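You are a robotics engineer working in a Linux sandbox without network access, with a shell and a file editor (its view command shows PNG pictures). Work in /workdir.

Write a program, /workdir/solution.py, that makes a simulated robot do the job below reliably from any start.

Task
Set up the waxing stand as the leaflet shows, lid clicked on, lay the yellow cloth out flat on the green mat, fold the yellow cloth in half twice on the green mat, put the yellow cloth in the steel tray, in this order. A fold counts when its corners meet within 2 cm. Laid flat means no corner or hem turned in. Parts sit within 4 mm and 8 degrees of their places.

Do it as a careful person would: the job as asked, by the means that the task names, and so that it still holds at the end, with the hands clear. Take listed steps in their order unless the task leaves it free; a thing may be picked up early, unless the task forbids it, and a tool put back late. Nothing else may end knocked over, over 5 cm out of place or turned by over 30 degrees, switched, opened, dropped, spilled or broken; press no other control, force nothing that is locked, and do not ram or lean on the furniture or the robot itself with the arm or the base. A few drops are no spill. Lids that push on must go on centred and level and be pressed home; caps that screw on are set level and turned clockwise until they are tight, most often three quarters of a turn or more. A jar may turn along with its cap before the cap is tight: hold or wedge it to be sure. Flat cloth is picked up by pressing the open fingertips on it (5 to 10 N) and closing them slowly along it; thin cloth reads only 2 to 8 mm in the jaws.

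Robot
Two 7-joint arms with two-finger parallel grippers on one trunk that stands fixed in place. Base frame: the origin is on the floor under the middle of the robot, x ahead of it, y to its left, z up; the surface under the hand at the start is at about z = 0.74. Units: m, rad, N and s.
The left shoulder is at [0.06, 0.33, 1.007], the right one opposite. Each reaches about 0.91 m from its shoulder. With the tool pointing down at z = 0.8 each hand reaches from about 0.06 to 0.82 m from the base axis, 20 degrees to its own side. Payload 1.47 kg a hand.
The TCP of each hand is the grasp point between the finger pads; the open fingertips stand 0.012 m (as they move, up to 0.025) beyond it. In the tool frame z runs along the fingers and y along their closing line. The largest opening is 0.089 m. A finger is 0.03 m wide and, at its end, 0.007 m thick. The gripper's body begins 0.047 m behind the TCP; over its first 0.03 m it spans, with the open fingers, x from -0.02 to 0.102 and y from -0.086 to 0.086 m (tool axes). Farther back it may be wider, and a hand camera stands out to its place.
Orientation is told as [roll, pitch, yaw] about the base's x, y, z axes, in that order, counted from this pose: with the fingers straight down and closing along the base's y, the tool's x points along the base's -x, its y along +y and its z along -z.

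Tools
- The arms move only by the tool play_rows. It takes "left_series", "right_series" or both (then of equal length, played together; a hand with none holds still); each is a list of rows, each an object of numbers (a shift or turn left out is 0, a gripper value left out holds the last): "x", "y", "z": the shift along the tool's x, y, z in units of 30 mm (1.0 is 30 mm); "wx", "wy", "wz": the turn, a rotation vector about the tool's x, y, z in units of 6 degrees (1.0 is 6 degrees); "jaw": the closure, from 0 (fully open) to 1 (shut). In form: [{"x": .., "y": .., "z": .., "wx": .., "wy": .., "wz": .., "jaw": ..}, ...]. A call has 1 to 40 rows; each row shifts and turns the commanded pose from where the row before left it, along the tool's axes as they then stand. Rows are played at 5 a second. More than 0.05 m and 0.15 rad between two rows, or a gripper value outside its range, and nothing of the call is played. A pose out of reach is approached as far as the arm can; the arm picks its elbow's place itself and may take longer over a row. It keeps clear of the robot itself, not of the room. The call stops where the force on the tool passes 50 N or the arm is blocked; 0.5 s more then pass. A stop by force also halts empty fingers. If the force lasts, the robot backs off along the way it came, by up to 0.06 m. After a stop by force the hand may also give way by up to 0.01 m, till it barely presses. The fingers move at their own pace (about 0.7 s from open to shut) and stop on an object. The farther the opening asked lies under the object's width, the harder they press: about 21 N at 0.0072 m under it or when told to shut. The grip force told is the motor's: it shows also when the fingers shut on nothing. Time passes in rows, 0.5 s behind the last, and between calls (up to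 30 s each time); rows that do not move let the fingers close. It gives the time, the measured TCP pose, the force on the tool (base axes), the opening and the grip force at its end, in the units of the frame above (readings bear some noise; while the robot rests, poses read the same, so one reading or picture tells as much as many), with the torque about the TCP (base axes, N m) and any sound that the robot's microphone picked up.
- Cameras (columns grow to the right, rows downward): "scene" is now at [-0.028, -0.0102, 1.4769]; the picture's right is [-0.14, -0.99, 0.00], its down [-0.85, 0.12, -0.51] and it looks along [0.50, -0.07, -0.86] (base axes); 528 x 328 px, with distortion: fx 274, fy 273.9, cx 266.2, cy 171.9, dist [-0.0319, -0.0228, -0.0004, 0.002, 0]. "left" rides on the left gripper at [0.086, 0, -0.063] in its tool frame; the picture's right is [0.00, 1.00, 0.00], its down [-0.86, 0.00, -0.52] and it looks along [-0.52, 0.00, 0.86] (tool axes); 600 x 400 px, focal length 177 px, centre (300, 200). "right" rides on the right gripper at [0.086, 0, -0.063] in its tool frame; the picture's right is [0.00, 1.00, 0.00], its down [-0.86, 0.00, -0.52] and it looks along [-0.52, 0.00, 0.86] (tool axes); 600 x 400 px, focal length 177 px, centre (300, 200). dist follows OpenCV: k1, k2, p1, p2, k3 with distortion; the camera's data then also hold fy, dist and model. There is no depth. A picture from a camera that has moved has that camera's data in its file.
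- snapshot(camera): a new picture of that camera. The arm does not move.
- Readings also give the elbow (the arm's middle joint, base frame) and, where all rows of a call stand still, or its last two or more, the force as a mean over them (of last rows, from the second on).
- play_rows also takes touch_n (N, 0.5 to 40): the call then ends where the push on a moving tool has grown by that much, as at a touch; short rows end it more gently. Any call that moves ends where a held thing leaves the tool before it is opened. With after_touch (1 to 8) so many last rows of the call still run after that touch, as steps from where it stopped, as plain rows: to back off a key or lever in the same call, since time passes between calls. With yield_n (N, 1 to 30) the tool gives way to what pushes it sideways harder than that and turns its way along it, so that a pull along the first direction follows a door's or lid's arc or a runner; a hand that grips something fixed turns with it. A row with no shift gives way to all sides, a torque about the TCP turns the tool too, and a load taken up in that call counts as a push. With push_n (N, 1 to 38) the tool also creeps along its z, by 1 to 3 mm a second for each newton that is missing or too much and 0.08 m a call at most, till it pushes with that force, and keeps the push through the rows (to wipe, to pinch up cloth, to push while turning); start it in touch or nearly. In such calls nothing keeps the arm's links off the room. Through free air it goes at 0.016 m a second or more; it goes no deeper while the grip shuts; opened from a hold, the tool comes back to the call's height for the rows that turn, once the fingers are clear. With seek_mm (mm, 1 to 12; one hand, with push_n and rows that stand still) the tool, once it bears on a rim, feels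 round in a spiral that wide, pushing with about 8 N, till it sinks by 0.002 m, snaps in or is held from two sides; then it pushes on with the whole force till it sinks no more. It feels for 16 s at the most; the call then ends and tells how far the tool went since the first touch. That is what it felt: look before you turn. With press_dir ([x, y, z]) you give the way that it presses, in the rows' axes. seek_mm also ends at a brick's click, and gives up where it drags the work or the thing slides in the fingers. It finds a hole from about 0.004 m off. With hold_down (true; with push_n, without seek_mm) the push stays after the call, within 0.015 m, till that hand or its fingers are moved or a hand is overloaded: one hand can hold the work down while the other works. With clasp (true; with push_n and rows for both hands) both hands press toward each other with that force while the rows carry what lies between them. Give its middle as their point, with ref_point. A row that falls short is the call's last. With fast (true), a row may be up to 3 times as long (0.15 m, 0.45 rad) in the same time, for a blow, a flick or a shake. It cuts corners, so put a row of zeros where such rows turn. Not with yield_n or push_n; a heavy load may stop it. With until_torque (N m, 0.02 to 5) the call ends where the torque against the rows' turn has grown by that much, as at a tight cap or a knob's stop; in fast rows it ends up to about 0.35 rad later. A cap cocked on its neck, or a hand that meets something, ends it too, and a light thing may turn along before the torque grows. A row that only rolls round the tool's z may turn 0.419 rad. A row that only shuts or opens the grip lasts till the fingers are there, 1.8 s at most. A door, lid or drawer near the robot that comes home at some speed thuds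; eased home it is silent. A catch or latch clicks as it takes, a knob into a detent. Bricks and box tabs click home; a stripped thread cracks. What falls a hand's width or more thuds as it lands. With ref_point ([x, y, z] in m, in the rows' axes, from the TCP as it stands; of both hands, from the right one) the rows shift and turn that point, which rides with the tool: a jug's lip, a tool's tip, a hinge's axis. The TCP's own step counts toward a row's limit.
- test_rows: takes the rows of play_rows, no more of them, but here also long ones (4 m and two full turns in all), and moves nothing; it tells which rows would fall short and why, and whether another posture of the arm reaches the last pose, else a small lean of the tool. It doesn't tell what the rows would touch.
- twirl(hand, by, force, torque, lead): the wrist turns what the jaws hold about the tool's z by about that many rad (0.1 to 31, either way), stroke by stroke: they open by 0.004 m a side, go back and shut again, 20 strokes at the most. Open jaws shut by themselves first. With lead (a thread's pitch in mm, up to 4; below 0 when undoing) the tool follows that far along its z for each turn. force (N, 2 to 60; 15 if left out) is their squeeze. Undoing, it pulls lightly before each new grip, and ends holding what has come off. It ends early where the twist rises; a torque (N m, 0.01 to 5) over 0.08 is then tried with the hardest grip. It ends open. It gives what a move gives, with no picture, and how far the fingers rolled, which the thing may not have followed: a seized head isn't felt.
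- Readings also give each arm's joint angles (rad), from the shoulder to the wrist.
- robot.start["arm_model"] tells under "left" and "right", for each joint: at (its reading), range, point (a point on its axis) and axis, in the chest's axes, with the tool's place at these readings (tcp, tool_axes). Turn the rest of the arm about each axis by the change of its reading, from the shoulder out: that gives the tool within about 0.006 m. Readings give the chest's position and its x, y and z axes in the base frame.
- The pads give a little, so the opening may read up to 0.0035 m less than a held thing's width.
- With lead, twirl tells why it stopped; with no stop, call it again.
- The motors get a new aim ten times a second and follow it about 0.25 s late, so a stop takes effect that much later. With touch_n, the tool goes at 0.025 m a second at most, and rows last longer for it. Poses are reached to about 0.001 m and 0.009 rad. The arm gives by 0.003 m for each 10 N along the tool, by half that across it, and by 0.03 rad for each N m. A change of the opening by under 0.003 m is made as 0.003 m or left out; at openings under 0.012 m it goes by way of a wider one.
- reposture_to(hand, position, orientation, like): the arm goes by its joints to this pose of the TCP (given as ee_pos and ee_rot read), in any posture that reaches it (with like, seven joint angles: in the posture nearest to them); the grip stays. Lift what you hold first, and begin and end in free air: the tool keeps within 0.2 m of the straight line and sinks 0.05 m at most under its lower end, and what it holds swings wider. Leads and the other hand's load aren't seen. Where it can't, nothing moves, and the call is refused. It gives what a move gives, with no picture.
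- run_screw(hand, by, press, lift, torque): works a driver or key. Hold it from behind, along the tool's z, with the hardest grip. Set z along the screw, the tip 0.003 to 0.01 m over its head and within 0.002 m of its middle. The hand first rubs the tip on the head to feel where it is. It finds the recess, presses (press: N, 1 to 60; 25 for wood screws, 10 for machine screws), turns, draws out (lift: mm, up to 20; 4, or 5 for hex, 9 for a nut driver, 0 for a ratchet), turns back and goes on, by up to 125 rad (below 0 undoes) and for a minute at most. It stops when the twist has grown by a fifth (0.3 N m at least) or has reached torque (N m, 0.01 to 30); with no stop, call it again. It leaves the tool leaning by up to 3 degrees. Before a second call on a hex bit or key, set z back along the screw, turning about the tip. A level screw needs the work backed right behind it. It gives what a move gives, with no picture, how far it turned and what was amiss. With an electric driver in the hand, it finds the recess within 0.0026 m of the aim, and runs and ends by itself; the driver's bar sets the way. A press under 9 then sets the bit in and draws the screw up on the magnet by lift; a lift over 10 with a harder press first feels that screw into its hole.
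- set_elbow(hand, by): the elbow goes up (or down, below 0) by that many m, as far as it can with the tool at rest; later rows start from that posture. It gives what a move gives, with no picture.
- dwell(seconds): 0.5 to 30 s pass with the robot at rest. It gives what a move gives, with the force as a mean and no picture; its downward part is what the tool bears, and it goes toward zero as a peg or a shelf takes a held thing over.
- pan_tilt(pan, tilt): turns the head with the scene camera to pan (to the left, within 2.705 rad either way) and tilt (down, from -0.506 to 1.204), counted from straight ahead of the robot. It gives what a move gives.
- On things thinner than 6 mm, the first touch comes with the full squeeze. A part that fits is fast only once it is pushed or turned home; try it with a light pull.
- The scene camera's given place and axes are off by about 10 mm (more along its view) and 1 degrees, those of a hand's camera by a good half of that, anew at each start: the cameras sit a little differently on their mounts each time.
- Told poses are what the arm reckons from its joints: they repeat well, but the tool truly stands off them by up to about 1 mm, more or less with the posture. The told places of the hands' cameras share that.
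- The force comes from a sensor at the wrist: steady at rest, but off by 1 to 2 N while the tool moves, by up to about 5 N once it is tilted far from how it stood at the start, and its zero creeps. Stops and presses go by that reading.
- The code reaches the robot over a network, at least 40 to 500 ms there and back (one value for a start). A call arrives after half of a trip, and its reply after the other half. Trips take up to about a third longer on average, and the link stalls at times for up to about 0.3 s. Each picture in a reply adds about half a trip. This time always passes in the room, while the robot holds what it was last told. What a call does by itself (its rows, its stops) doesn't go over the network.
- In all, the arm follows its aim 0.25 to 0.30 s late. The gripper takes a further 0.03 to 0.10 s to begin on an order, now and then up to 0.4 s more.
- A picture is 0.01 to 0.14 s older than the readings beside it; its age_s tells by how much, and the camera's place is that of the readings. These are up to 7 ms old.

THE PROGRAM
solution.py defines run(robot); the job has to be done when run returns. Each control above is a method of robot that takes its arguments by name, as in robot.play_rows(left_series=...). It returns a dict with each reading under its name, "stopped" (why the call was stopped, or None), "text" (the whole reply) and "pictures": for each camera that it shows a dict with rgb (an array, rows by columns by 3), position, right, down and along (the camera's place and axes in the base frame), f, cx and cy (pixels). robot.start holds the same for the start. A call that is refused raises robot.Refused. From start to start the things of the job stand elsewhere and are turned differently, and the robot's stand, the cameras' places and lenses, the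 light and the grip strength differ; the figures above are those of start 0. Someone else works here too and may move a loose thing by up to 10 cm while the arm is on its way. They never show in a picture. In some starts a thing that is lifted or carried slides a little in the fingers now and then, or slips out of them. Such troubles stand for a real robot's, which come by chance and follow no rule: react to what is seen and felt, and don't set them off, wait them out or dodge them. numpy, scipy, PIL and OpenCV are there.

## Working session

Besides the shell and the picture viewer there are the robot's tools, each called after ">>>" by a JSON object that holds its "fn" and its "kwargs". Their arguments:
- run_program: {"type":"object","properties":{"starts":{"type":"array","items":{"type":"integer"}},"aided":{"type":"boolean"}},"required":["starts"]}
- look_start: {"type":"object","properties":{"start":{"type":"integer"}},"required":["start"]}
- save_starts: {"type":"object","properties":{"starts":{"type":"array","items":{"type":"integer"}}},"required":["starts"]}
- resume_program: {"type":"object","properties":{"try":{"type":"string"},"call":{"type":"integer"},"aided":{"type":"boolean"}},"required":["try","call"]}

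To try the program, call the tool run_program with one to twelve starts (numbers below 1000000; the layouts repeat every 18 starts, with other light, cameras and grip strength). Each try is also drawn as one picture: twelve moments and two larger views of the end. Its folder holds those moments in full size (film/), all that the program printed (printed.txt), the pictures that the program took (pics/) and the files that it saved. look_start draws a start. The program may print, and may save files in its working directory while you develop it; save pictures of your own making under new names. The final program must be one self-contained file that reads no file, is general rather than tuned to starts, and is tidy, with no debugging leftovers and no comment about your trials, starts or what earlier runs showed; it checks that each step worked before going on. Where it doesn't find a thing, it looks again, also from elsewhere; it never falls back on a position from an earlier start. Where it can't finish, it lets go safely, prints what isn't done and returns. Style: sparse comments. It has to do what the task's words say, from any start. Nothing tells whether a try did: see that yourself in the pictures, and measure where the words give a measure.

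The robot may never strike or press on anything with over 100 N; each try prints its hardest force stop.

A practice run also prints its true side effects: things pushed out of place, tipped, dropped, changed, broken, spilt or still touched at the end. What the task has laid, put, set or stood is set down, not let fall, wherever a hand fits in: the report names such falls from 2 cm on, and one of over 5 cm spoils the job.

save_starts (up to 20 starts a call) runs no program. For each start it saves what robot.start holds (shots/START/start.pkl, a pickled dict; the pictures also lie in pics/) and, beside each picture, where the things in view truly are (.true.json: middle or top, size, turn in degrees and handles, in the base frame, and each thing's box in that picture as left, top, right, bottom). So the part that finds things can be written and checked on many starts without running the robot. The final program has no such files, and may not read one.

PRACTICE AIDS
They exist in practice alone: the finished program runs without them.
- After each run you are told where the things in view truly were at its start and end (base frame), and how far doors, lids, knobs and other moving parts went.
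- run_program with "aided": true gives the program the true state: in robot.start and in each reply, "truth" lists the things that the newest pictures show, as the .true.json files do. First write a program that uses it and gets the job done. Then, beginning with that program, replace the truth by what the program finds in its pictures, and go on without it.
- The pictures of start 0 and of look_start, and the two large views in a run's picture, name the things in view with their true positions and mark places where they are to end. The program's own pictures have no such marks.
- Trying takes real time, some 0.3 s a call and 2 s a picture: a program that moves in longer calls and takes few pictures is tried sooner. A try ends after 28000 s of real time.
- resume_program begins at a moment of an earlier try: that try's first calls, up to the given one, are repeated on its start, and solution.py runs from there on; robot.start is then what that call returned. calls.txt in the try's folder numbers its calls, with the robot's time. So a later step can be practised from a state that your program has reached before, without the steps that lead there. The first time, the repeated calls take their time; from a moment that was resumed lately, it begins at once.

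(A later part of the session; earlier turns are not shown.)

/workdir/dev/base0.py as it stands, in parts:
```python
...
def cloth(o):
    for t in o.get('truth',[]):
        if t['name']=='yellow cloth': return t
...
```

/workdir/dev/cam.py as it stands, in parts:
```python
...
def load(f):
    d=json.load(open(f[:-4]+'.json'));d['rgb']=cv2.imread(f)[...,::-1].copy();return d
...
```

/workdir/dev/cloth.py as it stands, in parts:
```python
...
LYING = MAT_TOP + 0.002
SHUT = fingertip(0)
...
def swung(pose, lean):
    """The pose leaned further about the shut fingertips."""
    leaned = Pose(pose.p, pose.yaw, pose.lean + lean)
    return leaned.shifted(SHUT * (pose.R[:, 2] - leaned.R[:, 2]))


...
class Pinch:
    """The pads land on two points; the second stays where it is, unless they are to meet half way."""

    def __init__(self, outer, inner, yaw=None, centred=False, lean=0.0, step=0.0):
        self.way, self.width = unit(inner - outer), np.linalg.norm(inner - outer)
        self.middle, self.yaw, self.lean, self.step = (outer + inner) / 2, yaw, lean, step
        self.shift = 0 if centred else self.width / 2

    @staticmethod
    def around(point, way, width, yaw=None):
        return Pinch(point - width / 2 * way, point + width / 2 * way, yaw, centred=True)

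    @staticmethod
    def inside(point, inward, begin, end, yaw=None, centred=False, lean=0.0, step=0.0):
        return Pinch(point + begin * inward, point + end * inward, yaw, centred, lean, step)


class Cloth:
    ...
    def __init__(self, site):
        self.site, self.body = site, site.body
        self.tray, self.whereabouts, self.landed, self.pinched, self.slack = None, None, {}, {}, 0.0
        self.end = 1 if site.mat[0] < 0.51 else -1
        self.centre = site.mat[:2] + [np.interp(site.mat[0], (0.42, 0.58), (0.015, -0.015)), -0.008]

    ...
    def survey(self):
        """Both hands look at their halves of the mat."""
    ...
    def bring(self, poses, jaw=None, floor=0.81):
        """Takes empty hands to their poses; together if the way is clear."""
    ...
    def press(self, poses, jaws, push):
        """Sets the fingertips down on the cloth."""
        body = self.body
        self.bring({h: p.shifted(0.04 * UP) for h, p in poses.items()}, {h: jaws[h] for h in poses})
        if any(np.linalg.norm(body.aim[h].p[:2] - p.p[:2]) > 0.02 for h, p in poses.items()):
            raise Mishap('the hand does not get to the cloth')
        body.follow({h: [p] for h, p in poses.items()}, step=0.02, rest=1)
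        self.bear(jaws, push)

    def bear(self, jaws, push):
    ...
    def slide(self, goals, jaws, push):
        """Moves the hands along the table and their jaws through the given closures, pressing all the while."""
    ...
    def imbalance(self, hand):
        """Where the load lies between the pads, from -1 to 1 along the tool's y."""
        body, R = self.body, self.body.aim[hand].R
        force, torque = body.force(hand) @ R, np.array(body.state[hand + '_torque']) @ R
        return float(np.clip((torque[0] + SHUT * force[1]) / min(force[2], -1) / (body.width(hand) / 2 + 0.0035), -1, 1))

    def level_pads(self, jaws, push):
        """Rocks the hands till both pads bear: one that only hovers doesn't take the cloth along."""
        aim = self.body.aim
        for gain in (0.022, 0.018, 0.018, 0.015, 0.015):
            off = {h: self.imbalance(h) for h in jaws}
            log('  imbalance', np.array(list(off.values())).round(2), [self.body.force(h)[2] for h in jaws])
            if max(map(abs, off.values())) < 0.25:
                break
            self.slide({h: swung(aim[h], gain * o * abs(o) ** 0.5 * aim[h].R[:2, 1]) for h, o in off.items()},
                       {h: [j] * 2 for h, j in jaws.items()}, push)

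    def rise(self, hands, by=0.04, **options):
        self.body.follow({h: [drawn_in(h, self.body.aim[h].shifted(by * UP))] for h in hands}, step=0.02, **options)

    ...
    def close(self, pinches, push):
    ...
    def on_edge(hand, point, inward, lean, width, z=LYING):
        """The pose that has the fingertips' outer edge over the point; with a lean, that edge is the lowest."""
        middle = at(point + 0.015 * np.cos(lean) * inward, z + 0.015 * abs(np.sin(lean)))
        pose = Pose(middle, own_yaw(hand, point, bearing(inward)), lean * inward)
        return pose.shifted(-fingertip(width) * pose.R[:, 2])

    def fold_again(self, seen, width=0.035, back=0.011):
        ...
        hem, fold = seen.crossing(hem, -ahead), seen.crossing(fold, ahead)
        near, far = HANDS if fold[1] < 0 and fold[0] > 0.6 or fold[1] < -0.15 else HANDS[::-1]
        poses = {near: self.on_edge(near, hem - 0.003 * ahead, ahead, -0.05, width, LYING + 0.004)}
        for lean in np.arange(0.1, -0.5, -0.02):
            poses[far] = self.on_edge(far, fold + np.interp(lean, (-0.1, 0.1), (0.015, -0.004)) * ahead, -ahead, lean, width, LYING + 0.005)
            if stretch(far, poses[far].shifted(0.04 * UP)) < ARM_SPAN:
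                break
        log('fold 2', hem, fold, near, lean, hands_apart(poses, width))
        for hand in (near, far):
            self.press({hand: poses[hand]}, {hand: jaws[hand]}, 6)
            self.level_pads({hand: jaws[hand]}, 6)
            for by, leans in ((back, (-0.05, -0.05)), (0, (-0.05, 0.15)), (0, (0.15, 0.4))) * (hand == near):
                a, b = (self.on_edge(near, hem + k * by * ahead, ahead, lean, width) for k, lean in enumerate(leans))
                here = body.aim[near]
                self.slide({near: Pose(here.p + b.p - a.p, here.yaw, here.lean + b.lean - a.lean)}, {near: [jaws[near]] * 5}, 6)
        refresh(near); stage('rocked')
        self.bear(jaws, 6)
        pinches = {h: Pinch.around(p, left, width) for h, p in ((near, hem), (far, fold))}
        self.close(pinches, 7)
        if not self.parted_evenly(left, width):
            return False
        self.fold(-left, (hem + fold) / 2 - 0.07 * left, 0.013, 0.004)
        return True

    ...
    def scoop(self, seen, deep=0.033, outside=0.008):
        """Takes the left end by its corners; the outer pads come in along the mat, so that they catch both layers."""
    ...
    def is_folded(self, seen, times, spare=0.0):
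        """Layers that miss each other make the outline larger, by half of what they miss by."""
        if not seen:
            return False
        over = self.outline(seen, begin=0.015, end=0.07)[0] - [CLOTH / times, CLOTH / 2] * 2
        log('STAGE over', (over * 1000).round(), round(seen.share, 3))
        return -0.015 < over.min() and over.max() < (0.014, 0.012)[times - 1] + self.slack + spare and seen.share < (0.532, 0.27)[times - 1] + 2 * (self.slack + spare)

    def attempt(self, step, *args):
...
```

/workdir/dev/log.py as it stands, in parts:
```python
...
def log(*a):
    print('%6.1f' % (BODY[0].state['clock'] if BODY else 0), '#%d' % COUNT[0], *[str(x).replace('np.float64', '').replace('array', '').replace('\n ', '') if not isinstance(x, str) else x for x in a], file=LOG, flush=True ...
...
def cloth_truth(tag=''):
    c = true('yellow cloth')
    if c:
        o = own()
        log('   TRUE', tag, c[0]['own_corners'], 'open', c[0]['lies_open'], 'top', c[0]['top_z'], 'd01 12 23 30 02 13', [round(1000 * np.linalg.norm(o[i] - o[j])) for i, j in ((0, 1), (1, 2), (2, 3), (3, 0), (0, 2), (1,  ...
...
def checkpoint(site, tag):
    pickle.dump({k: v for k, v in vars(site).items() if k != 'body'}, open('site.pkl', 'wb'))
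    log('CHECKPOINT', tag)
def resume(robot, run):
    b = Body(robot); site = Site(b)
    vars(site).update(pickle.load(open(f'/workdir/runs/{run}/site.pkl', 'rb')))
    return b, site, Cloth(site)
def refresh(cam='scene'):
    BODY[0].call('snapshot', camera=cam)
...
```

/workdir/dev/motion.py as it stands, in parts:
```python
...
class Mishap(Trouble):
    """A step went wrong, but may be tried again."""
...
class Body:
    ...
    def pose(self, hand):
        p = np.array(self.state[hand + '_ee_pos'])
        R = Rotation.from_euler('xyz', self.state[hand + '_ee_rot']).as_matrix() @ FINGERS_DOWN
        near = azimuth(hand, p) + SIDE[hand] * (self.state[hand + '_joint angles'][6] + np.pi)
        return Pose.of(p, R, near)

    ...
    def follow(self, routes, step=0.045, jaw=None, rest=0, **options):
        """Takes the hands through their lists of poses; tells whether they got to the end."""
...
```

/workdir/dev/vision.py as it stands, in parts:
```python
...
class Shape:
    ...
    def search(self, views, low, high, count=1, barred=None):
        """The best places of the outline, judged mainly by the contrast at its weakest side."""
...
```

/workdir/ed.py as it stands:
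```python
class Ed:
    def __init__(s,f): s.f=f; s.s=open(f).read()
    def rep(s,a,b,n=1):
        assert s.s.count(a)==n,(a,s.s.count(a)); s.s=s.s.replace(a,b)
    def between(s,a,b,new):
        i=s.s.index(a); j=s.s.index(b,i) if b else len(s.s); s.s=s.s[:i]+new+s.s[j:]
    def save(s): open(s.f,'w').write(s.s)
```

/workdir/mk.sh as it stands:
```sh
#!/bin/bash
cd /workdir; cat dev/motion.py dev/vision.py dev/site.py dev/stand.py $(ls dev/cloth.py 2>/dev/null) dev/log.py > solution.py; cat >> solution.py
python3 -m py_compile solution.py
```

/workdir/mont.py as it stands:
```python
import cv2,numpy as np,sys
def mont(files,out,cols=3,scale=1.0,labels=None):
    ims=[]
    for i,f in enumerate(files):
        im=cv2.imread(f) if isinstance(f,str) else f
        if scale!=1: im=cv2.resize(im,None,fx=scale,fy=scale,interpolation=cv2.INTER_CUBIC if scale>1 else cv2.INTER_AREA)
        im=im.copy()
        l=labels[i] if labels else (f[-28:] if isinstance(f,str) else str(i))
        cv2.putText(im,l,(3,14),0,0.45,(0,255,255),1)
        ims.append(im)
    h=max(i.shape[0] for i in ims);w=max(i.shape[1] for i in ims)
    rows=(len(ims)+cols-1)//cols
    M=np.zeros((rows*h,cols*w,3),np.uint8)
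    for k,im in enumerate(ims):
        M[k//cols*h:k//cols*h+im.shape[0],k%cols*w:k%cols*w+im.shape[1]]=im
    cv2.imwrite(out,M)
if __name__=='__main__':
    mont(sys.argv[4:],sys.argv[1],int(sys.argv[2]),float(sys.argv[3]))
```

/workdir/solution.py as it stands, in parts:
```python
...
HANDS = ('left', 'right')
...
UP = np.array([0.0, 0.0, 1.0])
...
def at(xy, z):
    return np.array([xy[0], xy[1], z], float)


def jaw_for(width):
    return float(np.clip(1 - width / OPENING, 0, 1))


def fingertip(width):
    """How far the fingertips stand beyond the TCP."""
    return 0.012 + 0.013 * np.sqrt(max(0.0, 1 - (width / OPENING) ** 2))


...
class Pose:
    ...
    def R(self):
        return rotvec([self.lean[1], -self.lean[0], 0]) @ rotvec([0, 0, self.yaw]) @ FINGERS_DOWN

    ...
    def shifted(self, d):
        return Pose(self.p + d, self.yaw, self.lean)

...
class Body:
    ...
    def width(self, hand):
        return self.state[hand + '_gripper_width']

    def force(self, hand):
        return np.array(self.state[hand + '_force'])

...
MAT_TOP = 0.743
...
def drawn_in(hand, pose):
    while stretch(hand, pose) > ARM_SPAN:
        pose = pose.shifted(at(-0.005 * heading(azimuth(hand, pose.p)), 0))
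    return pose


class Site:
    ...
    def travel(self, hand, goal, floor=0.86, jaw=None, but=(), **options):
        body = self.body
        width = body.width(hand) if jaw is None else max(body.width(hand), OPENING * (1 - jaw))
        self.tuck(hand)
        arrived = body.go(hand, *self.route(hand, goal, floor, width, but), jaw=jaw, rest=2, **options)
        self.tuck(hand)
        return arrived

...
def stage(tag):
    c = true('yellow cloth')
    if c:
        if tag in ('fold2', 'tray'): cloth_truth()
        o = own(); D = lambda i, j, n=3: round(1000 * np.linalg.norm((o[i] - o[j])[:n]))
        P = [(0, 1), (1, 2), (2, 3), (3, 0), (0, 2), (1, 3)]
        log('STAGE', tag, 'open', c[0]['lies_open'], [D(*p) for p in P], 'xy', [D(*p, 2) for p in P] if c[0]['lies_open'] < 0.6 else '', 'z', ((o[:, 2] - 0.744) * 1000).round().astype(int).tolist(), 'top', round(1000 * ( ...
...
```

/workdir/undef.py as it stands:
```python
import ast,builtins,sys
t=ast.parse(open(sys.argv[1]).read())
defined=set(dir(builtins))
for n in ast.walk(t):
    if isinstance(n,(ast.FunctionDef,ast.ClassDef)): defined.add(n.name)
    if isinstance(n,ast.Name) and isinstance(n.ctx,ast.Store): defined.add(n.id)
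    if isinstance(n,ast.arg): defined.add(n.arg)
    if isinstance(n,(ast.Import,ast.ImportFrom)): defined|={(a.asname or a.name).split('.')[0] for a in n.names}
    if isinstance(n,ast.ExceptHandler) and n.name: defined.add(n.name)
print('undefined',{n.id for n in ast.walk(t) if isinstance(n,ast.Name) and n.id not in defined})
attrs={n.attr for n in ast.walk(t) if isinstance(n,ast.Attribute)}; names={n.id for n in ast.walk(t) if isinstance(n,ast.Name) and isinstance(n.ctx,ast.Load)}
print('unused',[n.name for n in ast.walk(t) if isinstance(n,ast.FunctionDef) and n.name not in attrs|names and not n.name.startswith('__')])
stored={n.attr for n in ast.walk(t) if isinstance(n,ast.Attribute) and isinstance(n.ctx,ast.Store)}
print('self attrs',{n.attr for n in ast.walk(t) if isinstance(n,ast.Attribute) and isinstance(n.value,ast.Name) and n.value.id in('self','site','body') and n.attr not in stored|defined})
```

>>> {"fn": "resume_program", "kwargs": {"try": "115_start3", "call": 112, "aided": true}}

```text
start 3: the program ran to its end; ended at 313 s after 39 calls; force stops 1, the hardest at 64 N; side effects: none; picture: runs/116_start3/film.png
truly, at the start (base frame, m): wax pot middle [0.668, 0.324, 0.769], turned -151.0 degrees; felt dauber middle [0.482, 0.424, 0.777], turned -149.0 degrees; billet rest middle [0.518, 0.512, 0.767], turned -102.0 degrees; billet rest middle [0.57, 0.411, 0.767], turned -175.0 degrees; sample billet middle [0.655, 0.567, 0.752], turned -101.0 degrees; pot lid middle [0.642, 0.42, 0.748], turned -179.0 degrees; yellow cloth middle [0.484, -0.259, 0.763], its own corners [[0.457, -0.226, 0.745], [0.436, -0.351, 0.774], [0.489, -0.282, 0.774], [0.582, -0.158, 0.741]], 28% lying open; green mat top [0.485, 0.095,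 0.743], turned -90.0 degrees; wax tray top [0.454, -0.261, 0.744], turned -84.0 degrees; steel tray middle [0.454, -0.261, 0.752], turned -84.0 degrees; leaflet middle [0.832, 0.356, 0.873], turned -86.0 degrees
truly, at the end (base frame, m): wax pot middle [0.668, 0.324, 0.769], turned -151.0 degrees; felt dauber middle [0.482, 0.424, 0.777], turned -149.0 degrees; billet rest middle [0.518, 0.512, 0.767], turned -102.0 degrees; billet rest middle [0.57, 0.411, 0.767], turned -175.0 degrees; sample billet middle [0.655, 0.567, 0.752], turned -101.0 degrees; pot lid middle [0.642, 0.42, 0.748], turned -179.0 degrees; yellow cloth middle [0.528, 0.142, 0.753], its own corners [[0.433, 0.195, 0.755], [0.617, 0.109, 0.744], [0.5, 0.241, 0.744], [0.431, 0.205, 0.744]], 28% lying open; green mat top [0.485, 0.095, 0.743], turned -90.0 degrees; wax tray top [0.454, -0.261, 0.744], turned -84.0 degrees; steel tray middle [0.454, -0.261, 0.752], turned -84.0 degrees; leaflet middle [0.832, 0.356, 0.873], turned -86.0 degrees
```

```bash
cd /workdir && cut -c1-250 runs/116_start3/log.txt; python3 - <<'E'
import cv2,glob
from mont import mont
fs=sorted(f for f in glob.glob('runs/116_start3/pics/*.png') if not f.split('/')[-1].startswith('000'))
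print(len(fs)); fs=fs[-13:-1]
mont([cv2.imread(f) for f in fs],'v/a.png',4,0.62,[f.split('/')[-1] for f in fs])
E
```

```text
 249.2 #0 CHECKPOINT 
 251.2 #3 survey 0.516 True blunt [4. 4. 5. 4.] sides [310. 156. 316. 155.]
 251.2 #3    TRUE  [[0.414, 0.244, 0.745], [0.416, 0.243, 0.744], [0.411, -0.073, 0.744], [0.415, -0.07, 0.745]] open 0.5 top 0.76 d01 12 23 30 02 13 [2, 316, 5, 314, 317, 313]
 251.2 #3 fold 2 [0.4274 0.2467] [0.5597 0.2438] right 0.1 [-0.06  0.  ] 0.01660026721681896
 255.4 #4    >> play_rows ['right hand out of reach, approached as far as the arm can: row 12 (row 12: the arm would meet the other arm; short by 0.005 m and 0.017 rad)', 'stopped in row 13 (right hand): the force on the tool passed its limit at 64 N
 255.4 #4       was left (([-0.02, -0.11,  0.11,  2.23,  0.22,  1.01, -1.61]), ([0.4874, 0.2561, 0.9459])) now [-0.06 -0.12  0.02  2.28  0.39  1.   -1.82] [0.4869 0.2843 0.9397] [ 0.0333 -0.3208] [ 1.1  4.3 -1.2]
 255.4 #4       was right (([ 0.08,  0.08,  0.43,  2.05,  0.16,  0.94, -1.16]), ([ 0.4878, -0.0642,  0.9448])) now [ 0.41  0.51  0.63  1.4  -0.34  1.22 -1.67] [0.4664 0.1475 0.9937] [0.0879 0.0718] [ 0.3 -3.3 -1. ]
 273.9 #13   imbalance [-0.22  0.53] [(8.6), (7.7)]
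 276.3 #14   imbalance [-0.08  0.07] [(8.4), (7.9)]
 279.1 #15 pinched [(([0.5561, 0.2153, 0.7695]), ([-0.06, -0.02]), 0.002), (([0.4318, 0.2175, 0.7705]), ([ 0.11, -0.01]), 0.0025)]
 280.5 #16 lifted [0.002, 0.0025]
 280.5 #16    TRUE  [[0.416, 0.214, 0.749], [0.42, 0.243, 0.744], [0.411, -0.073, 0.744], [0.412, -0.064, 0.745]] open 0.49 top 0.765 d01 12 23 30 02 13 [30, 316, 9, 278, 287, 307]
 280.5 #18 ('right', ([0.0081, 1.    ]), {'left': [(-0.01980183643609727), (-0.027846693993601363)], 'right': [(0.022308351276129124), (-0.030942866547230923)]})
 283.1 #19    at [(([0.556, 0.195, 0.869]), ([-0.06, -0.02])), (([0.432, 0.198, 0.87 ]), ([ 0.11, -0.01]))] 0.017 [0.002, 0.0025]
 286.1 #20    at [(([0.556, 0.217, 1.072]), ([-0.06, -0.02])), (([0.431, 0.217, 1.072]), ([0.16, 0.07]))] 0.023 [0.002, 0.0025]
 286.1 #21    TRUE hang [[0.42, 0.219, 1.045], [0.562, 0.254, 0.898], [0.497, 0.241, 0.744], [0.431, 0.219, 0.756]] open 0.1 top 1.061 d01 12 23 30 02 13 [207, 168, 71, 289, 311, 196]
 287.9 #22    at [(([0.556, 0.187, 1.031]), ([-0.06, -0.02])), (([0.432, 0.189, 1.032]), ([ 0.11, -0.01]))] 0.017 [0.002, 0.0025]
 289.3 #23    at [(([0.556, 0.137, 1.016]), ([-0.06, -0.02])), (([0.431, 0.139, 1.018]), ([ 0.11, -0.01]))] 0.017 [0.002, 0.0025]
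 292.2 #24    at [(([ 0.554, -0.013,  0.869]), ([-0.06, -0.02])), (([ 0.43 , -0.011,  0.87 ]), ([ 0.11, -0.01]))] 0.017 [0.002, 0.0025]
 292.2 #26    ends [0.4301 0.2068] [0.5778 0.2278]
 292.2 #26    TRUE half [[0.416, -0.011, 0.844], [0.569, 0.099, 0.759], [0.5, 0.241, 0.744], [0.432, 0.205, 0.744]] open 0.4 top 0.857 d01 12 23 30 02 13 [207, 159, 77, 239, 284, 174]
 295.2 #27    at [(([0.583, 0.11 , 0.859]), ([-0.06, -0.02])), (([0.46, 0.09, 0.86]), ([ 0.11, -0.01]))] 0.015 [0.002, 0.0025]
 297.1 #28    at [(([0.574, 0.169, 0.82 ]), ([-0.06, -0.02])), (([0.452, 0.149, 0.82 ]), ([ 0.11, -0.01]))] 0.015 [0.002, 0.0025]
 298.5 #29    at [(([0.57 , 0.199, 0.778]), ([-0.06, -0.02])), (([0.447, 0.179, 0.778]), ([ 0.11, -0.01]))] 0.015 [0.002, 0.0025]
 298.5 #31    TRUE down [[0.434, 0.18, 0.752], [0.615, 0.111, 0.743], [0.5, 0.241, 0.744], [0.431, 0.205, 0.745]] open 0.26 top 0.78 d01 12 23 30 02 13 [194, 174, 78, 26, 90, 207]
 300.7 #34    TRUE down [[0.433, 0.194, 0.751], [0.617, 0.11, 0.743], [0.5, 0.241, 0.744], [0.431, 0.205, 0.745]] open 0.27 top 0.776 d01 12 23 30 02 13 [202, 176, 78, 13, 82, 209]
 312.4 #39 survey 0.295 True blunt [ 6. 31. 30.  6.] sides [152. 144. 140. 200.]
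 312.4 #39    TRUE  [[0.433, 0.195, 0.755], [0.617, 0.109, 0.744], [0.5, 0.241, 0.744], [0.431, 0.205, 0.744]] open 0.28 top 0.775 d01 12 23 30 02 13 [203, 176, 78, 15, 82, 209]
 312.4 #39    TRUE  [[0.433, 0.195, 0.755], [0.617, 0.109, 0.744], [0.5, 0.241, 0.744], [0.431, 0.205, 0.744]] open 0.28 top 0.775 d01 12 23 30 02 13 [203, 176, 78, 15, 82, 209]
 312.4 #39 STAGE fold2 open 0.28 [203, 176, 78, 15, 82, 209] xy [203, 176, 78, 10, 81, 209] z [11, 0, 0, 0] top 31
 312.4 #39 STAGE over [  7.   6. -31.  59.] 0.295
16
```

View /workdir/v/a.png

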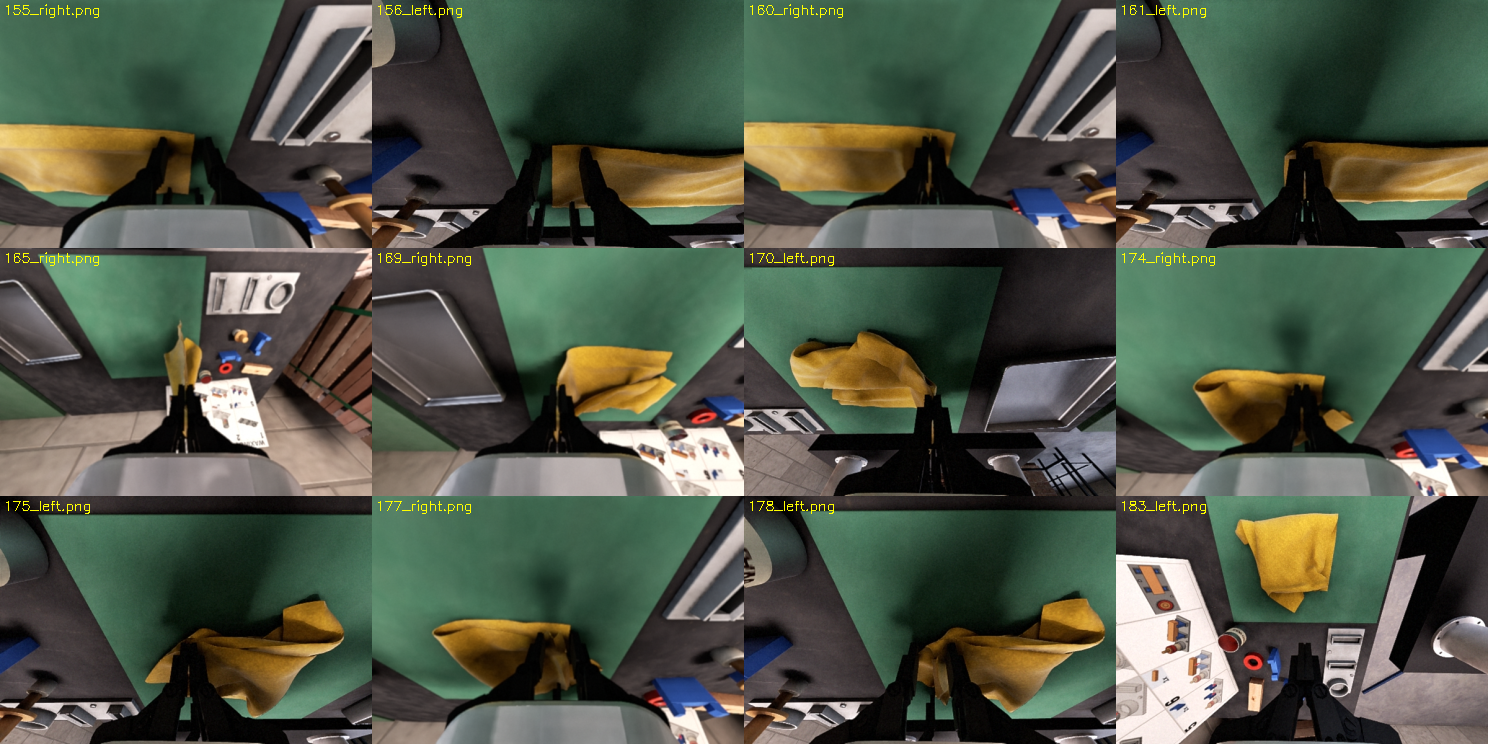

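```bash
cd /workdir && python3 - <<'E'
from ed import Ed
e=Ed('dev/cloth.py')
e.rep('''        for hand in (near, far):
            self.press({hand: swung(poses[hand], -0.03 * left)}, {hand: jaws[hand]}, 8)
        refresh(near); refresh(far)
        self.close({h: Pinch.inside(hems[h], -left, -outside, deep) for h in HANDS}, 8)
''','''        self.site.travel(far, drawn_in(far, poses[far].shifted(0.08 * UP + 0.04 * at(ahead, 0))), jaw=jaws[far])
        for hand in (near, far):
            self.press({hand: swung(poses[hand], -0.03 * left)}, {hand: jaws[hand]}, 8)
        self.level_pads(jaws, 8)
        def tell():
            refresh(near); cloth_truth()
            log('   ', [(round(1000 * (body.aim[h].p[2] - fingertip(body.width(h)) - MAT_TOP), 1), body.aim[h].lean.round(3), round(body.force(h)[2], 1), round(self.imbalance(h) * np.sign(body.aim[h].R[:2, 1] @ left), 2), body.width(h)) for h in (near, far)])
        tell()
        before = width
        for now, lean in STAGES[0]:
            self.slide({h: swung(body.aim[h], -lean * left).shifted(at((now - before) / 2 * left, 0)) for h in HANDS},
                       {h: np.linspace(jaw_for(before), jaw_for(now), 5)[1:] for h in HANDS}, 8)
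            before = now
            tell()
        self.pinched.update({h: body.aim[h] for h in HANDS})
        self.rise(HANDS, 0.012, jaw=1, rest=2)
        tell()
''')
e.save()
E
echo "STAGES = [0]" >> dev/log.py
cat > dev/run_x.py <<'E'
@guarded
def run(robot):
    b,site,c=resume(robot,'115_start3'); checkpoint(site,'')
    seen=c.survey()
    STAGES[0]=[(0.041,0.015),(0.031,0.01),(0.024,0.012),(0.014,0.015),(0,0)]
    r=c.scoop(seen); log(r)
E
./mk.sh < dev/run_x.py; python3 undef.py solution.py
cat > pv.py <<'E'
import cv2,glob,sys
from mont import mont
d=glob.glob('runs/%s_*'%sys.argv[1])[0]
fs=sorted(f for f in glob.glob(d+'/pics/*.png') if not f.split('/')[-1].startswith('000'))
fs=eval('fs[%s]'%sys.argv[2]); crop=eval(sys.argv[5]) if len(sys.argv)>5 else (0,400,0,600)
mont([cv2.imread(f)[crop[0]:crop[1],crop[2]:crop[3]].copy() for f in fs],'v/a.png',int(sys.argv[3]),float(sys.argv[4]),[f.split('/')[-1] for f in fs])
E
```

```text
undefined set()
unused ['variant', 'verbose', 'calibrated', 'on_level', 'set_up', 'lay_over', 'stroke', 'close_up', 'finish']
self attrs set()
```

>>> {"fn": "resume_program", "kwargs": {"try": "115_start3", "call": 112, "aided": true}}

```text
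start 3: the program ran to its end; ended at 295 s after 30 calls; force stops 0; side effects: wax cloth is still touched; picture: runs/117_start3/film.png
truly, at the start (base frame, m): wax pot middle [0.668, 0.324, 0.769], turned -151.0 degrees; felt dauber middle [0.482, 0.424, 0.777], turned -149.0 degrees; billet rest middle [0.518, 0.512, 0.767], turned -102.0 degrees; billet rest middle [0.57, 0.411, 0.767], turned -175.0 degrees; sample billet middle [0.655, 0.567, 0.752], turned -101.0 degrees; pot lid middle [0.642, 0.42, 0.748], turned -179.0 degrees; yellow cloth middle [0.484, -0.259, 0.763], its own corners [[0.457, -0.226, 0.745], [0.436, -0.351, 0.774], [0.489, -0.282, 0.774], [0.582, -0.158, 0.741]], 28% lying open; green mat top [0.485, 0.095, 0.743], turned -90.0 degrees; wax tray top [0.454, -0.261, 0.744], turned -84.0 degrees; steel tray middle [0.454, -0.261, 0.752], turned -84.0 degrees; leaflet middle [0.832, 0.356, 0.873], turned -86.0 degrees
truly, at the end (base frame, m): wax pot middle [0.668, 0.324, 0.769], turned -151.0 degrees; felt dauber middle [0.482, 0.424, 0.777], turned -149.0 degrees; billet rest middle [0.518, 0.512, 0.767], turned -102.0 degrees; billet rest middle [0.57, 0.411, 0.767], turned -175.0 degrees; sample billet middle [0.655, 0.567, 0.752], turned -101.0 degrees; pot lid middle [0.642, 0.42, 0.748], turned -179.0 degrees; yellow cloth middle [0.484, 0.085, 0.746], its own corners [[0.417, 0.214, 0.748], [0.423, 0.228, 0.744], [0.411, -0.073, 0.744], [0.408, -0.061, 0.744]], 46% lying open; green mat top [0.485, 0.095, 0.743], turned -90.0 degrees; leaflet middle [0.832, 0.356, 0.873], turned -86.0 degrees
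```

```bash
cd /workdir && cut -c1-220 runs/117_start3/log.txt | sed 's/ open .*//' | tail -n +4; python3 pv.py 117 2: 4 2 "(190,320,220,400)"
```

```text
 251.2 #3 fold 2 [0.4274 0.2467] [0.5601 0.2437] right 0.1 [-0.06  0.  ] 0.01704257976123347
 271.3 #10   imbalance [-0.77  0.18] [(8.4), (8.0)]
 272.9 #11   imbalance [0.79 0.24] [(7.3), (8.1)]
 274.6 #12   imbalance [0.02 0.33] [(10.4), (6.7)]
 276.2 #13   imbalance [-0.05 -0.36] [(7.5), (8.2)]
 277.8 #14   imbalance [ 0.03 -0.28] [(7.5), (6.8)]
 279.4 #16    TRUE  [[0.416, 0.245, 0.745], [0.416, 0.243, 0.744], [0.411, -0.073, 0.744], [0.415, -0.07, 0.745]]
 279.4 #16     [((2.8), ([ 0.101, -0.029]), (7.6), (0.41), 0.0413), ((1.6), ([-0.058, -0.024]), (9.3), (0.11), 0.0415)]
 281.8 #18    TRUE  [[0.416, 0.246, 0.744], [0.416, 0.243, 0.744], [0.411, -0.073, 0.744], [0.415, -0.07, 0.745]]
 281.8 #18     [((2.4), ([ 0.104, -0.039]), (8.7), (0.75), 0.0413), ((1.7), ([-0.058, -0.035]), (8.2), (0.67), 0.042)]
 284.3 #20    TRUE  [[0.416, 0.249, 0.744], [0.416, 0.243, 0.744], [0.411, -0.073, 0.744], [0.413, -0.067, 0.745]]
 284.3 #20     [((2.8), ([ 0.106, -0.039]), (6.8), (1.0), 0.0312), ((2.1), ([-0.056, -0.04 ]), (7.3), (1.0), 0.032)]
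 286.7 #22    TRUE  [[0.417, 0.242, 0.744], [0.416, 0.242, 0.743], [0.411, -0.073, 0.744], [0.413, -0.067, 0.745]]
 286.7 #22     [((2.7), ([ 0.104, -0.051]), (6.8), (1.0), 0.0232), ((2.3), ([-0.053, -0.052]), (7.0), (0.66), 0.0235)]
 289.2 #24    TRUE  [[0.418, 0.231, 0.744], [0.418, 0.232, 0.743], [0.411, -0.073, 0.744], [0.412, -0.065, 0.745]]
 289.2 #24     [((2.8), ([ 0.106, -0.062]), (7.8), (1.0), 0.0132), ((1.9), ([-0.057, -0.068]), (8.6), (0.41), 0.0135)]
 291.7 #26    TRUE  [[0.419, 0.218, 0.744], [0.42, 0.223, 0.743], [0.411, -0.073, 0.744], [0.408, -0.061, 0.744]]
 291.7 #26     [((2.5), ([ 0.102, -0.069]), (7.8), (1.0), 0.002), ((4.9), ([-0.055, -0.078]), (9.4), (-1.0), 0.0015)]
 293.5 #28    TRUE  [[0.417, 0.214, 0.748], [0.423, 0.228, 0.744], [0.411, -0.073, 0.744], [0.408, -0.061, 0.744]]
 293.5 #28     [((6.4), ([ 0.097, -0.083]), (-0.3), (1.0), 0.002), ((11.2), ([-0.066, -0.077]), (0.2), (-1.0), 0.0015)]
 293.5 #30 ('right', ([0.0085, 1.    ]), {'left': [(-0.01872472916200986), (-0.030958008280164897)], 'right': [(0.02390348992566678), (-0.02986053735313138)]})
```

View /workdir/v/a.png

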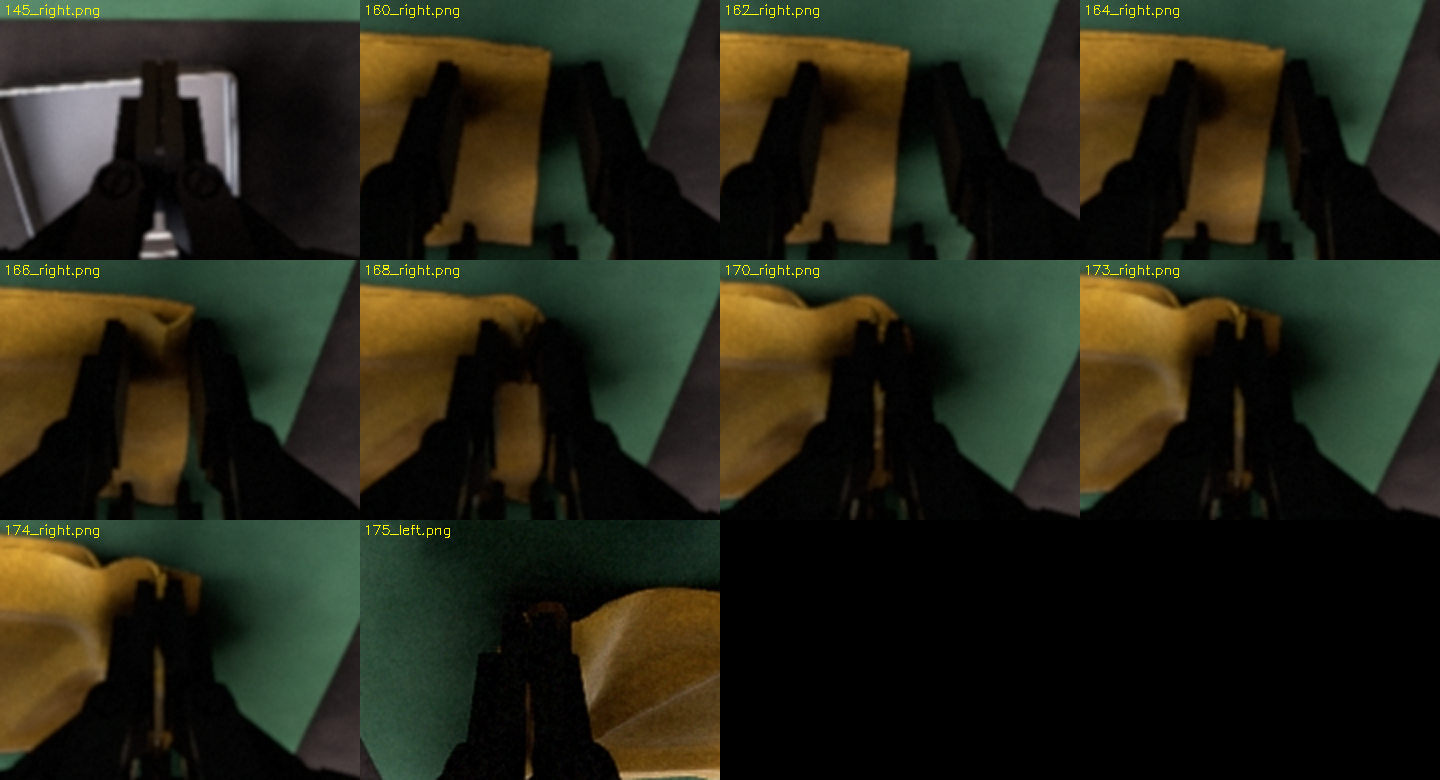

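```bash
cd /workdir && python3 - <<'E'
import glob,re
for f in sorted(glob.glob('runs/11[045]_*/log.txt')):
    L=open(f).read().split('\n')
    for i,l in enumerate(L):
        if ' fold 2 ' in l:
            blk=[]
            for m in L[i+1:i+40]:
                blk.append(m)
                if 'lifted' in m: break
            near=re.search(r'\] (left|right)',l).group(1)
            k=[j for j,m in enumerate(blk) if 'STAGE rocked' in m]
            if not k: continue
            imb=[re.sub(r'\s+',' ',m.split('imbalance')[1]).replace('[ ','[').split(']')[0].split()[0].strip('[') for m in blk[k[0]:] if 'imbalance' in m]
            F=[m.split('] [')[-1] for m in blk[k[0]:] if 'imbalance' in m][-1]
            pin=[m for m in blk if 'pinched' in m][0]
            P=eval(re.sub(r'\s+',' ',pin.split('pinched')[1]).replace('[ ','[').replace(' ]',']').replace(' ,',','))
            res=[m for m in L[i:] if 'STAGE fold2' in m][0]
            print(f[5:-8].replace('_start','.'),near,' '.join(imb),F,'lean',P[0][1],P[1][1],blk[-1].split('lifted')[1],max(eval(re.search(r'\[.*?\]',res).group(0))))
E
```

```text
110.0 right 0.84 -0.32 -0.32 -0.34 0.16 (7.0), (6.1)] lean [0.39, 0.02] [-0.09, 0.0]  [0.0032, 0.0021] 44
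110.10 right 0.74 -0.12 0.09 (7.2), (7.0)] lean [0.41, 0.01] [-0.09, 0.01]  [0.002, 0.002] 20
110.2 right -0.39 0.36 -0.08 0.5 0.15 (6.2), (6.6)] lean [0.4, 0.02] [-0.09, -0.01]  [0.0029, 0.002] 25
110.3 right 1. 1. 1. 1. 1. (4.7), (7.4)] lean [0.39, 0.09] [-0.09, -0.01]  [0.0, 0.0] 303
110.3 right 1. 1. 1. 1. 1. (7.3), (7.3)] lean [0.4, 0.08] [-0.09, -0.02]  [0.002, 0.002] 68
110.5 right 1. 1. 1. 1. 1. (6.6), (8.0)] lean [0.4, 0.05] [-0.09, -0.0]  [0.0, 0.0021] 33
110.8 right -0.17 -0.07 -0.26 -0.31 -0.25 (5.7), (6.9)] lean [0.4, -0.01] [-0.1, -0.01]  [0.0032, 0.0021] 15
110.9 right -0.96 0.36 0.18 0.61 -0.14 (7.2), (7.1)] lean [0.4, -0.01] [-0.09, -0.0]  [0.0025, 0.002] 40
114.0 right 0.33 0.24 0.05 0.05 (6.4), (7.1)] lean [0.41, 0.01] [-0.09, 0.01]  [0.0032, 0.0021] 24
114.10 right 0.02 (6.4), (6.1)] lean [0.41, -0.01] [-0.09, 0.01]  [0.0096, 0.0024] 145
114.11 right -0.62 0.38 0.15 -0.56 -0.26 (6.6), (7.0)] lean [0.41, -0.02] [-0.1, 0.01]  [0.0029, 0.0016] 21
114.13 left 0.15 0.34 0.28 0.14 (8.2), (7.5)] lean [0.4, 0.0] [-0.09, -0.0]  [0.0023, 0.0023] 32
114.15 left -1. 0.61 -0.12 (7.2), (7.4)] lean [0.41, -0.01] [-0.09, -0.01]  [0.002, 0.0015] 37
114.17 left -0.87 0.03 (6.7), (7.1)] lean [0.4, -0.0] [-0.03, 0.0]  [0.0024, 0.0064] 17
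114.3 right 1. 0.8 1. 1. 0.93 (7.1), (5.8)] lean [0.41, 0.06] [-0.1, -0.0]  [0.0027, 0.0075] 31
114.9 right 0.79 -0.46 -0.19 (8.1), (6.9)] lean [0.4, 0.01] [-0.09, -0.01]  [0.0025, 0.002] 19
115.0 right 1. 0.23 (6.8), (7.7)] lean [0.4, 0.02] [-0.09, -0.0]  [0.0027, 0.0021] 30
115.1 right -0.26 -0.12 (6.5), (6.7)] lean [0.4, 0.01] [-0.09, -0.02]  [0.004, 0.0017] 16
115.10 right 0.55 0.2 (6.9), (7.6)] lean [0.41, 0.01] [-0.09, 0.0]  [0.0016, 0.002] 42
115.11 left -0.43 0.19 0.1 (6.9), (7.5)] lean [0.4, 0.0] [-0.1, -0.02]  [0.0021, 0.0016] 25
115.13 left 1. -0.46 -0.56 -0.53 0.06 (6.6), (7.7)] lean [0.4, 0.01] [-0.1, -0.0]  [0.002, 0.002] 47
115.17 left -0.33 -0.44 0.02 (6.6), (7.4)] lean [0.4, -0.0] [-0.07, 0.0]  [0.002, 0.0016] 22
115.2 right 0.41 0. 0.06 (7.9), (8.0)] lean [0.41, 0.01] [-0.1, 0.0]  [0.0023, 0.0016] 146
115.3 right 1. 1. 1. 1. 1. (5.9), (7.5)] lean [0.4, 0.08] [-0.09, -0.0]  [0.0015, 0.0015] 106
115.5 right 1. 1. 1. 1. 1. (6.6), (6.7)] lean [0.4, 0.06] [-0.09, 0.01]  [0.0018, 0.0021] 299
115.8 right -0.08 (5.5), (6.2)] lean [0.4, -0.0] [-0.09, -0.02]  [0.0032, 0.0017] 17
115.9 right 0.3 0.45 0.46 0.47 -0.36 (9.9), (8.4)] lean [0.39, 0.0] [-0.09, 0.0]  [0.0036, 0.0017] 14
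```

```bash
cd /workdir && python3 - <<'E'
from ed import Ed
e=Ed('dev/cloth.py')
e.rep('''            raise Mishap('the hand does not get to the cloth')
        body.follow({h: [p] for h, p in poses.items()}, step=0.02, rest=1)
''','''            raise Mishap('the hand does not get to the cloth')
        self.zero.update({h: body.load(h) for h in poses}); log('  zero', [body.load(h) for h in poses])
        body.follow({h: [p] for h, p in poses.items()}, step=0.02, rest=1)
''')
e.between("        body, R = self.body, self.body.aim[hand].R\n        force, torque","    def level_pads",'''        pose, (force, torque) = self.body.aim[hand], self.body.load(hand) - self.zero[hand]
        tips = at(SHUT * pose.R[:2, 2], MAT_TOP - pose.p[2])
        lever = (torque - np.cross(tips, force)) @ np.cross(pose.R[:, 1], UP) / max(force[2], 1)
        return float(np.clip(lever / (self.body.width(hand) / 2 + 0.0035), -1, 1))

''')
e.rep("self.tray, self.whereabouts, self.landed, self.pinched, self.slack = None, None, {}, {}, 0.0",
      "self.tray, self.whereabouts, self.slack = None, None, 0.0\n        self.zero, self.landed, self.pinched = {}, {}, {}")
e.rep('''        for hand in (near, far):
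            self.press({hand: poses[hand]}, {hand: jaws[hand]}, 6)
            self.level_pads({hand: jaws[hand]}, 6)
''','''        self.bring({near: self.on_edge(near, hem, ahead, 0.4, width, LYING + 0.04)}, jaws)
        rocked = body.load(near); log('  rocked zero', rocked)
        for hand in (near, far):
            self.press({hand: poses[hand]}, {hand: jaws[hand]}, 6)
            self.level_pads({hand: jaws[hand]}, 6)
''')
e.rep("        refresh(near); stage('rocked')\n","        refresh(near); stage('rocked'); log('  leans', [body.aim[h].lean for h in (near, far)])\n        self.zero[near] = rocked\n")
e.save()
e=Ed('dev/motion.py')
e.rep('''    @staticmethod
    def rows_through''','''    def load(self, hand):
        return np.array([self.state[hand + '_force'], self.state[hand + '_torque']])

    @staticmethod
    def rows_through''')
e.save()
E
cat > dev/run_x.py <<'E'
@guarded
def run(robot):
    b,site,c=resume(robot,'115_start3'); checkpoint(site,'')
    seen=c.survey()
    c.attempt(c.fold_again,seen)
    seen=c.survey(); stage('fold2'); c.is_folded(seen,2)
E
./mk.sh < dev/run_x.py; python3 undef.py solution.py
```

```text
undefined set()
unused ['variant', 'verbose', 'calibrated', 'on_level', 'set_up', 'scoop', 'lay_over', 'stroke', 'close_up', 'finish']
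self attrs set()
```

>>> {"fn": "resume_program", "kwargs": {"try": "115_start3", "call": 112, "aided": true}}

```text
start 3: the program ran to its end; ended at 324 s after 36 calls; force stops 0; side effects: none; picture: runs/118_start3/film.png
truly, at the start (base frame, m): wax pot middle [0.668, 0.324, 0.769], turned -151.0 degrees; felt dauber middle [0.482, 0.424, 0.777], turned -149.0 degrees; billet rest middle [0.518, 0.512, 0.767], turned -102.0 degrees; billet rest middle [0.57, 0.411, 0.767], turned -175.0 degrees; sample billet middle [0.655, 0.567, 0.752], turned -101.0 degrees; pot lid middle [0.642, 0.42, 0.748], turned -179.0 degrees; yellow cloth middle [0.484, -0.259, 0.763], its own corners [[0.457, -0.226, 0.745], [0.436, -0.351, 0.774], [0.489, -0.282, 0.774], [0.582, -0.158, 0.741]], 28% lying open; green mat top [0.485, 0.095, 0.743], turned -90.0 degrees; wax tray top [0.454, -0.261, 0.744], turned -84.0 degrees; steel tray middle [0.454, -0.261, 0.752], turned -84.0 degrees; leaflet middle [0.832, 0.356, 0.873], turned -86.0 degrees
truly, at the end (base frame, m): wax pot middle [0.668, 0.324, 0.769], turned -151.0 degrees; felt dauber middle [0.482, 0.424, 0.777], turned -149.0 degrees; billet rest middle [0.518, 0.512, 0.767], turned -102.0 degrees; billet rest middle [0.57, 0.411, 0.767], turned -175.0 degrees; sample billet middle [0.655, 0.567, 0.752], turned -101.0 degrees; pot lid middle [0.642, 0.42, 0.748], turned -179.0 degrees; yellow cloth middle [0.487, 0.081, 0.746], its own corners [[0.423, 0.16, 0.747], [0.413, 0.162, 0.747], [0.411, 0.16, 0.747], [0.417, 0.151, 0.744]], 26% lying open; green mat top [0.485, 0.095, 0.743], turned -90.0 degrees; wax tray top [0.454, -0.261, 0.744], turned -84.0 degrees; steel tray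 middle [0.454, -0.261, 0.752], turned -84.0 degrees; leaflet middle [0.832, 0.356, 0.873], turned -86.0 degrees
```

```bash
cd /workdir && grep -v TRUE runs/118_start3/log.txt | cut -c1-200; python3 f3.py 118;  python3 pv.py 118 2:6 4 2 "(190,320,220,400)"
```

```text
 249.2 #0 CHECKPOINT 
 251.2 #3 survey 0.515 True blunt [5. 5. 4. 4.] sides [310. 156. 316. 155.]
 251.2 #3 fold 2 [0.4067 0.0867] [0.5628 0.0861] right 0.1 0.010577635852051057
 257.0 #4   rocked zero [[-1.5  -2.5  -0.5 ][ 0.35 -0.25  0.14]]
 260.7 #5   zero [([[-0.5 , -0.4 ,  0.  ],      [ 0.06, -0.08, -0.01]])]
 264.4 #7   imbalance [-0.47] [(5.6)]
 266.0 #8   imbalance [0.06] [(5.6)]
 277.1 #12   zero [([[ 0.  ,  0.3 ,  0.  ],      [-0.04,  0.01,  0.  ]])]
 280.8 #14   imbalance [-0.21] [(5.6)]
 280.8 #15 STAGE rocked open 0.5 [2, 316, 9, 307, 315, 308] xy [1, 316, 9, 307, 315, 308] z [1, 0, 0, 1] top 11
 280.8 #15   leans [([ 0.403 , -0.0041]), ([-0.099 , -0.0012])]
 283.4 #16   imbalance [-0.68 -0.52] [(6.0), (5.4)]
 285.0 #17   imbalance [-0.11  0.42] [(7.3), (6.8)]
 286.7 #18   imbalance [-0.19  0.33] [(7.7), (7.1)]
 288.3 #19   imbalance [-0.01 -0.21] [(5.9), (7.1)]
 296.1 #20 pinched [(([0.42  , 0.0887, 0.7727]), ([ 0.4 , -0.02]), 0.0035), (([0.5467, 0.0835, 0.7703]), ([-0.1 , -0.01]), 0.0035)]
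 297.6 #21 lifted [0.0032, 0.0025]
 297.6 #22   lengths left [147. 142.]
 297.6 #23   lengths right [150. 152.]
 323.1 #36 survey 0.267 True blunt [7. 3. 4. 7.] sides [154. 158. 154. 160.]
 323.1 #36 STAGE fold2 open 0.26 [10, 3, 11, 11, 12, 12] xy [10, 3, 11, 11, 12, 12] z [3, 3, 3, 0] top 18
 323.1 #36 STAGE over [5. 6. 5. 5.] 0.267
118_start3 [] ] right 0.1 
   before (  0, 158,  2) (  2, 157,  1) (  1,-156,  2) ( -3,-159,  1)
        [0.0032, 0.0025]   left [147 142]   right [150 152]
   hang   (  4,  15, 31) ( -2,  15, 26) (  4, -17, 33) ( -7, -12, 22)
   down   (  7,   2,  4) ( -3,   4,  4) (  1,  -8,  1) ( -4,   2,  4)
   fold2  (  7,   2,  4) ( -3,   4,  4) (  1,  -7,  1) ( -5,   2,  4) max 12  [5. 6. 5. 5.] 0.267
```

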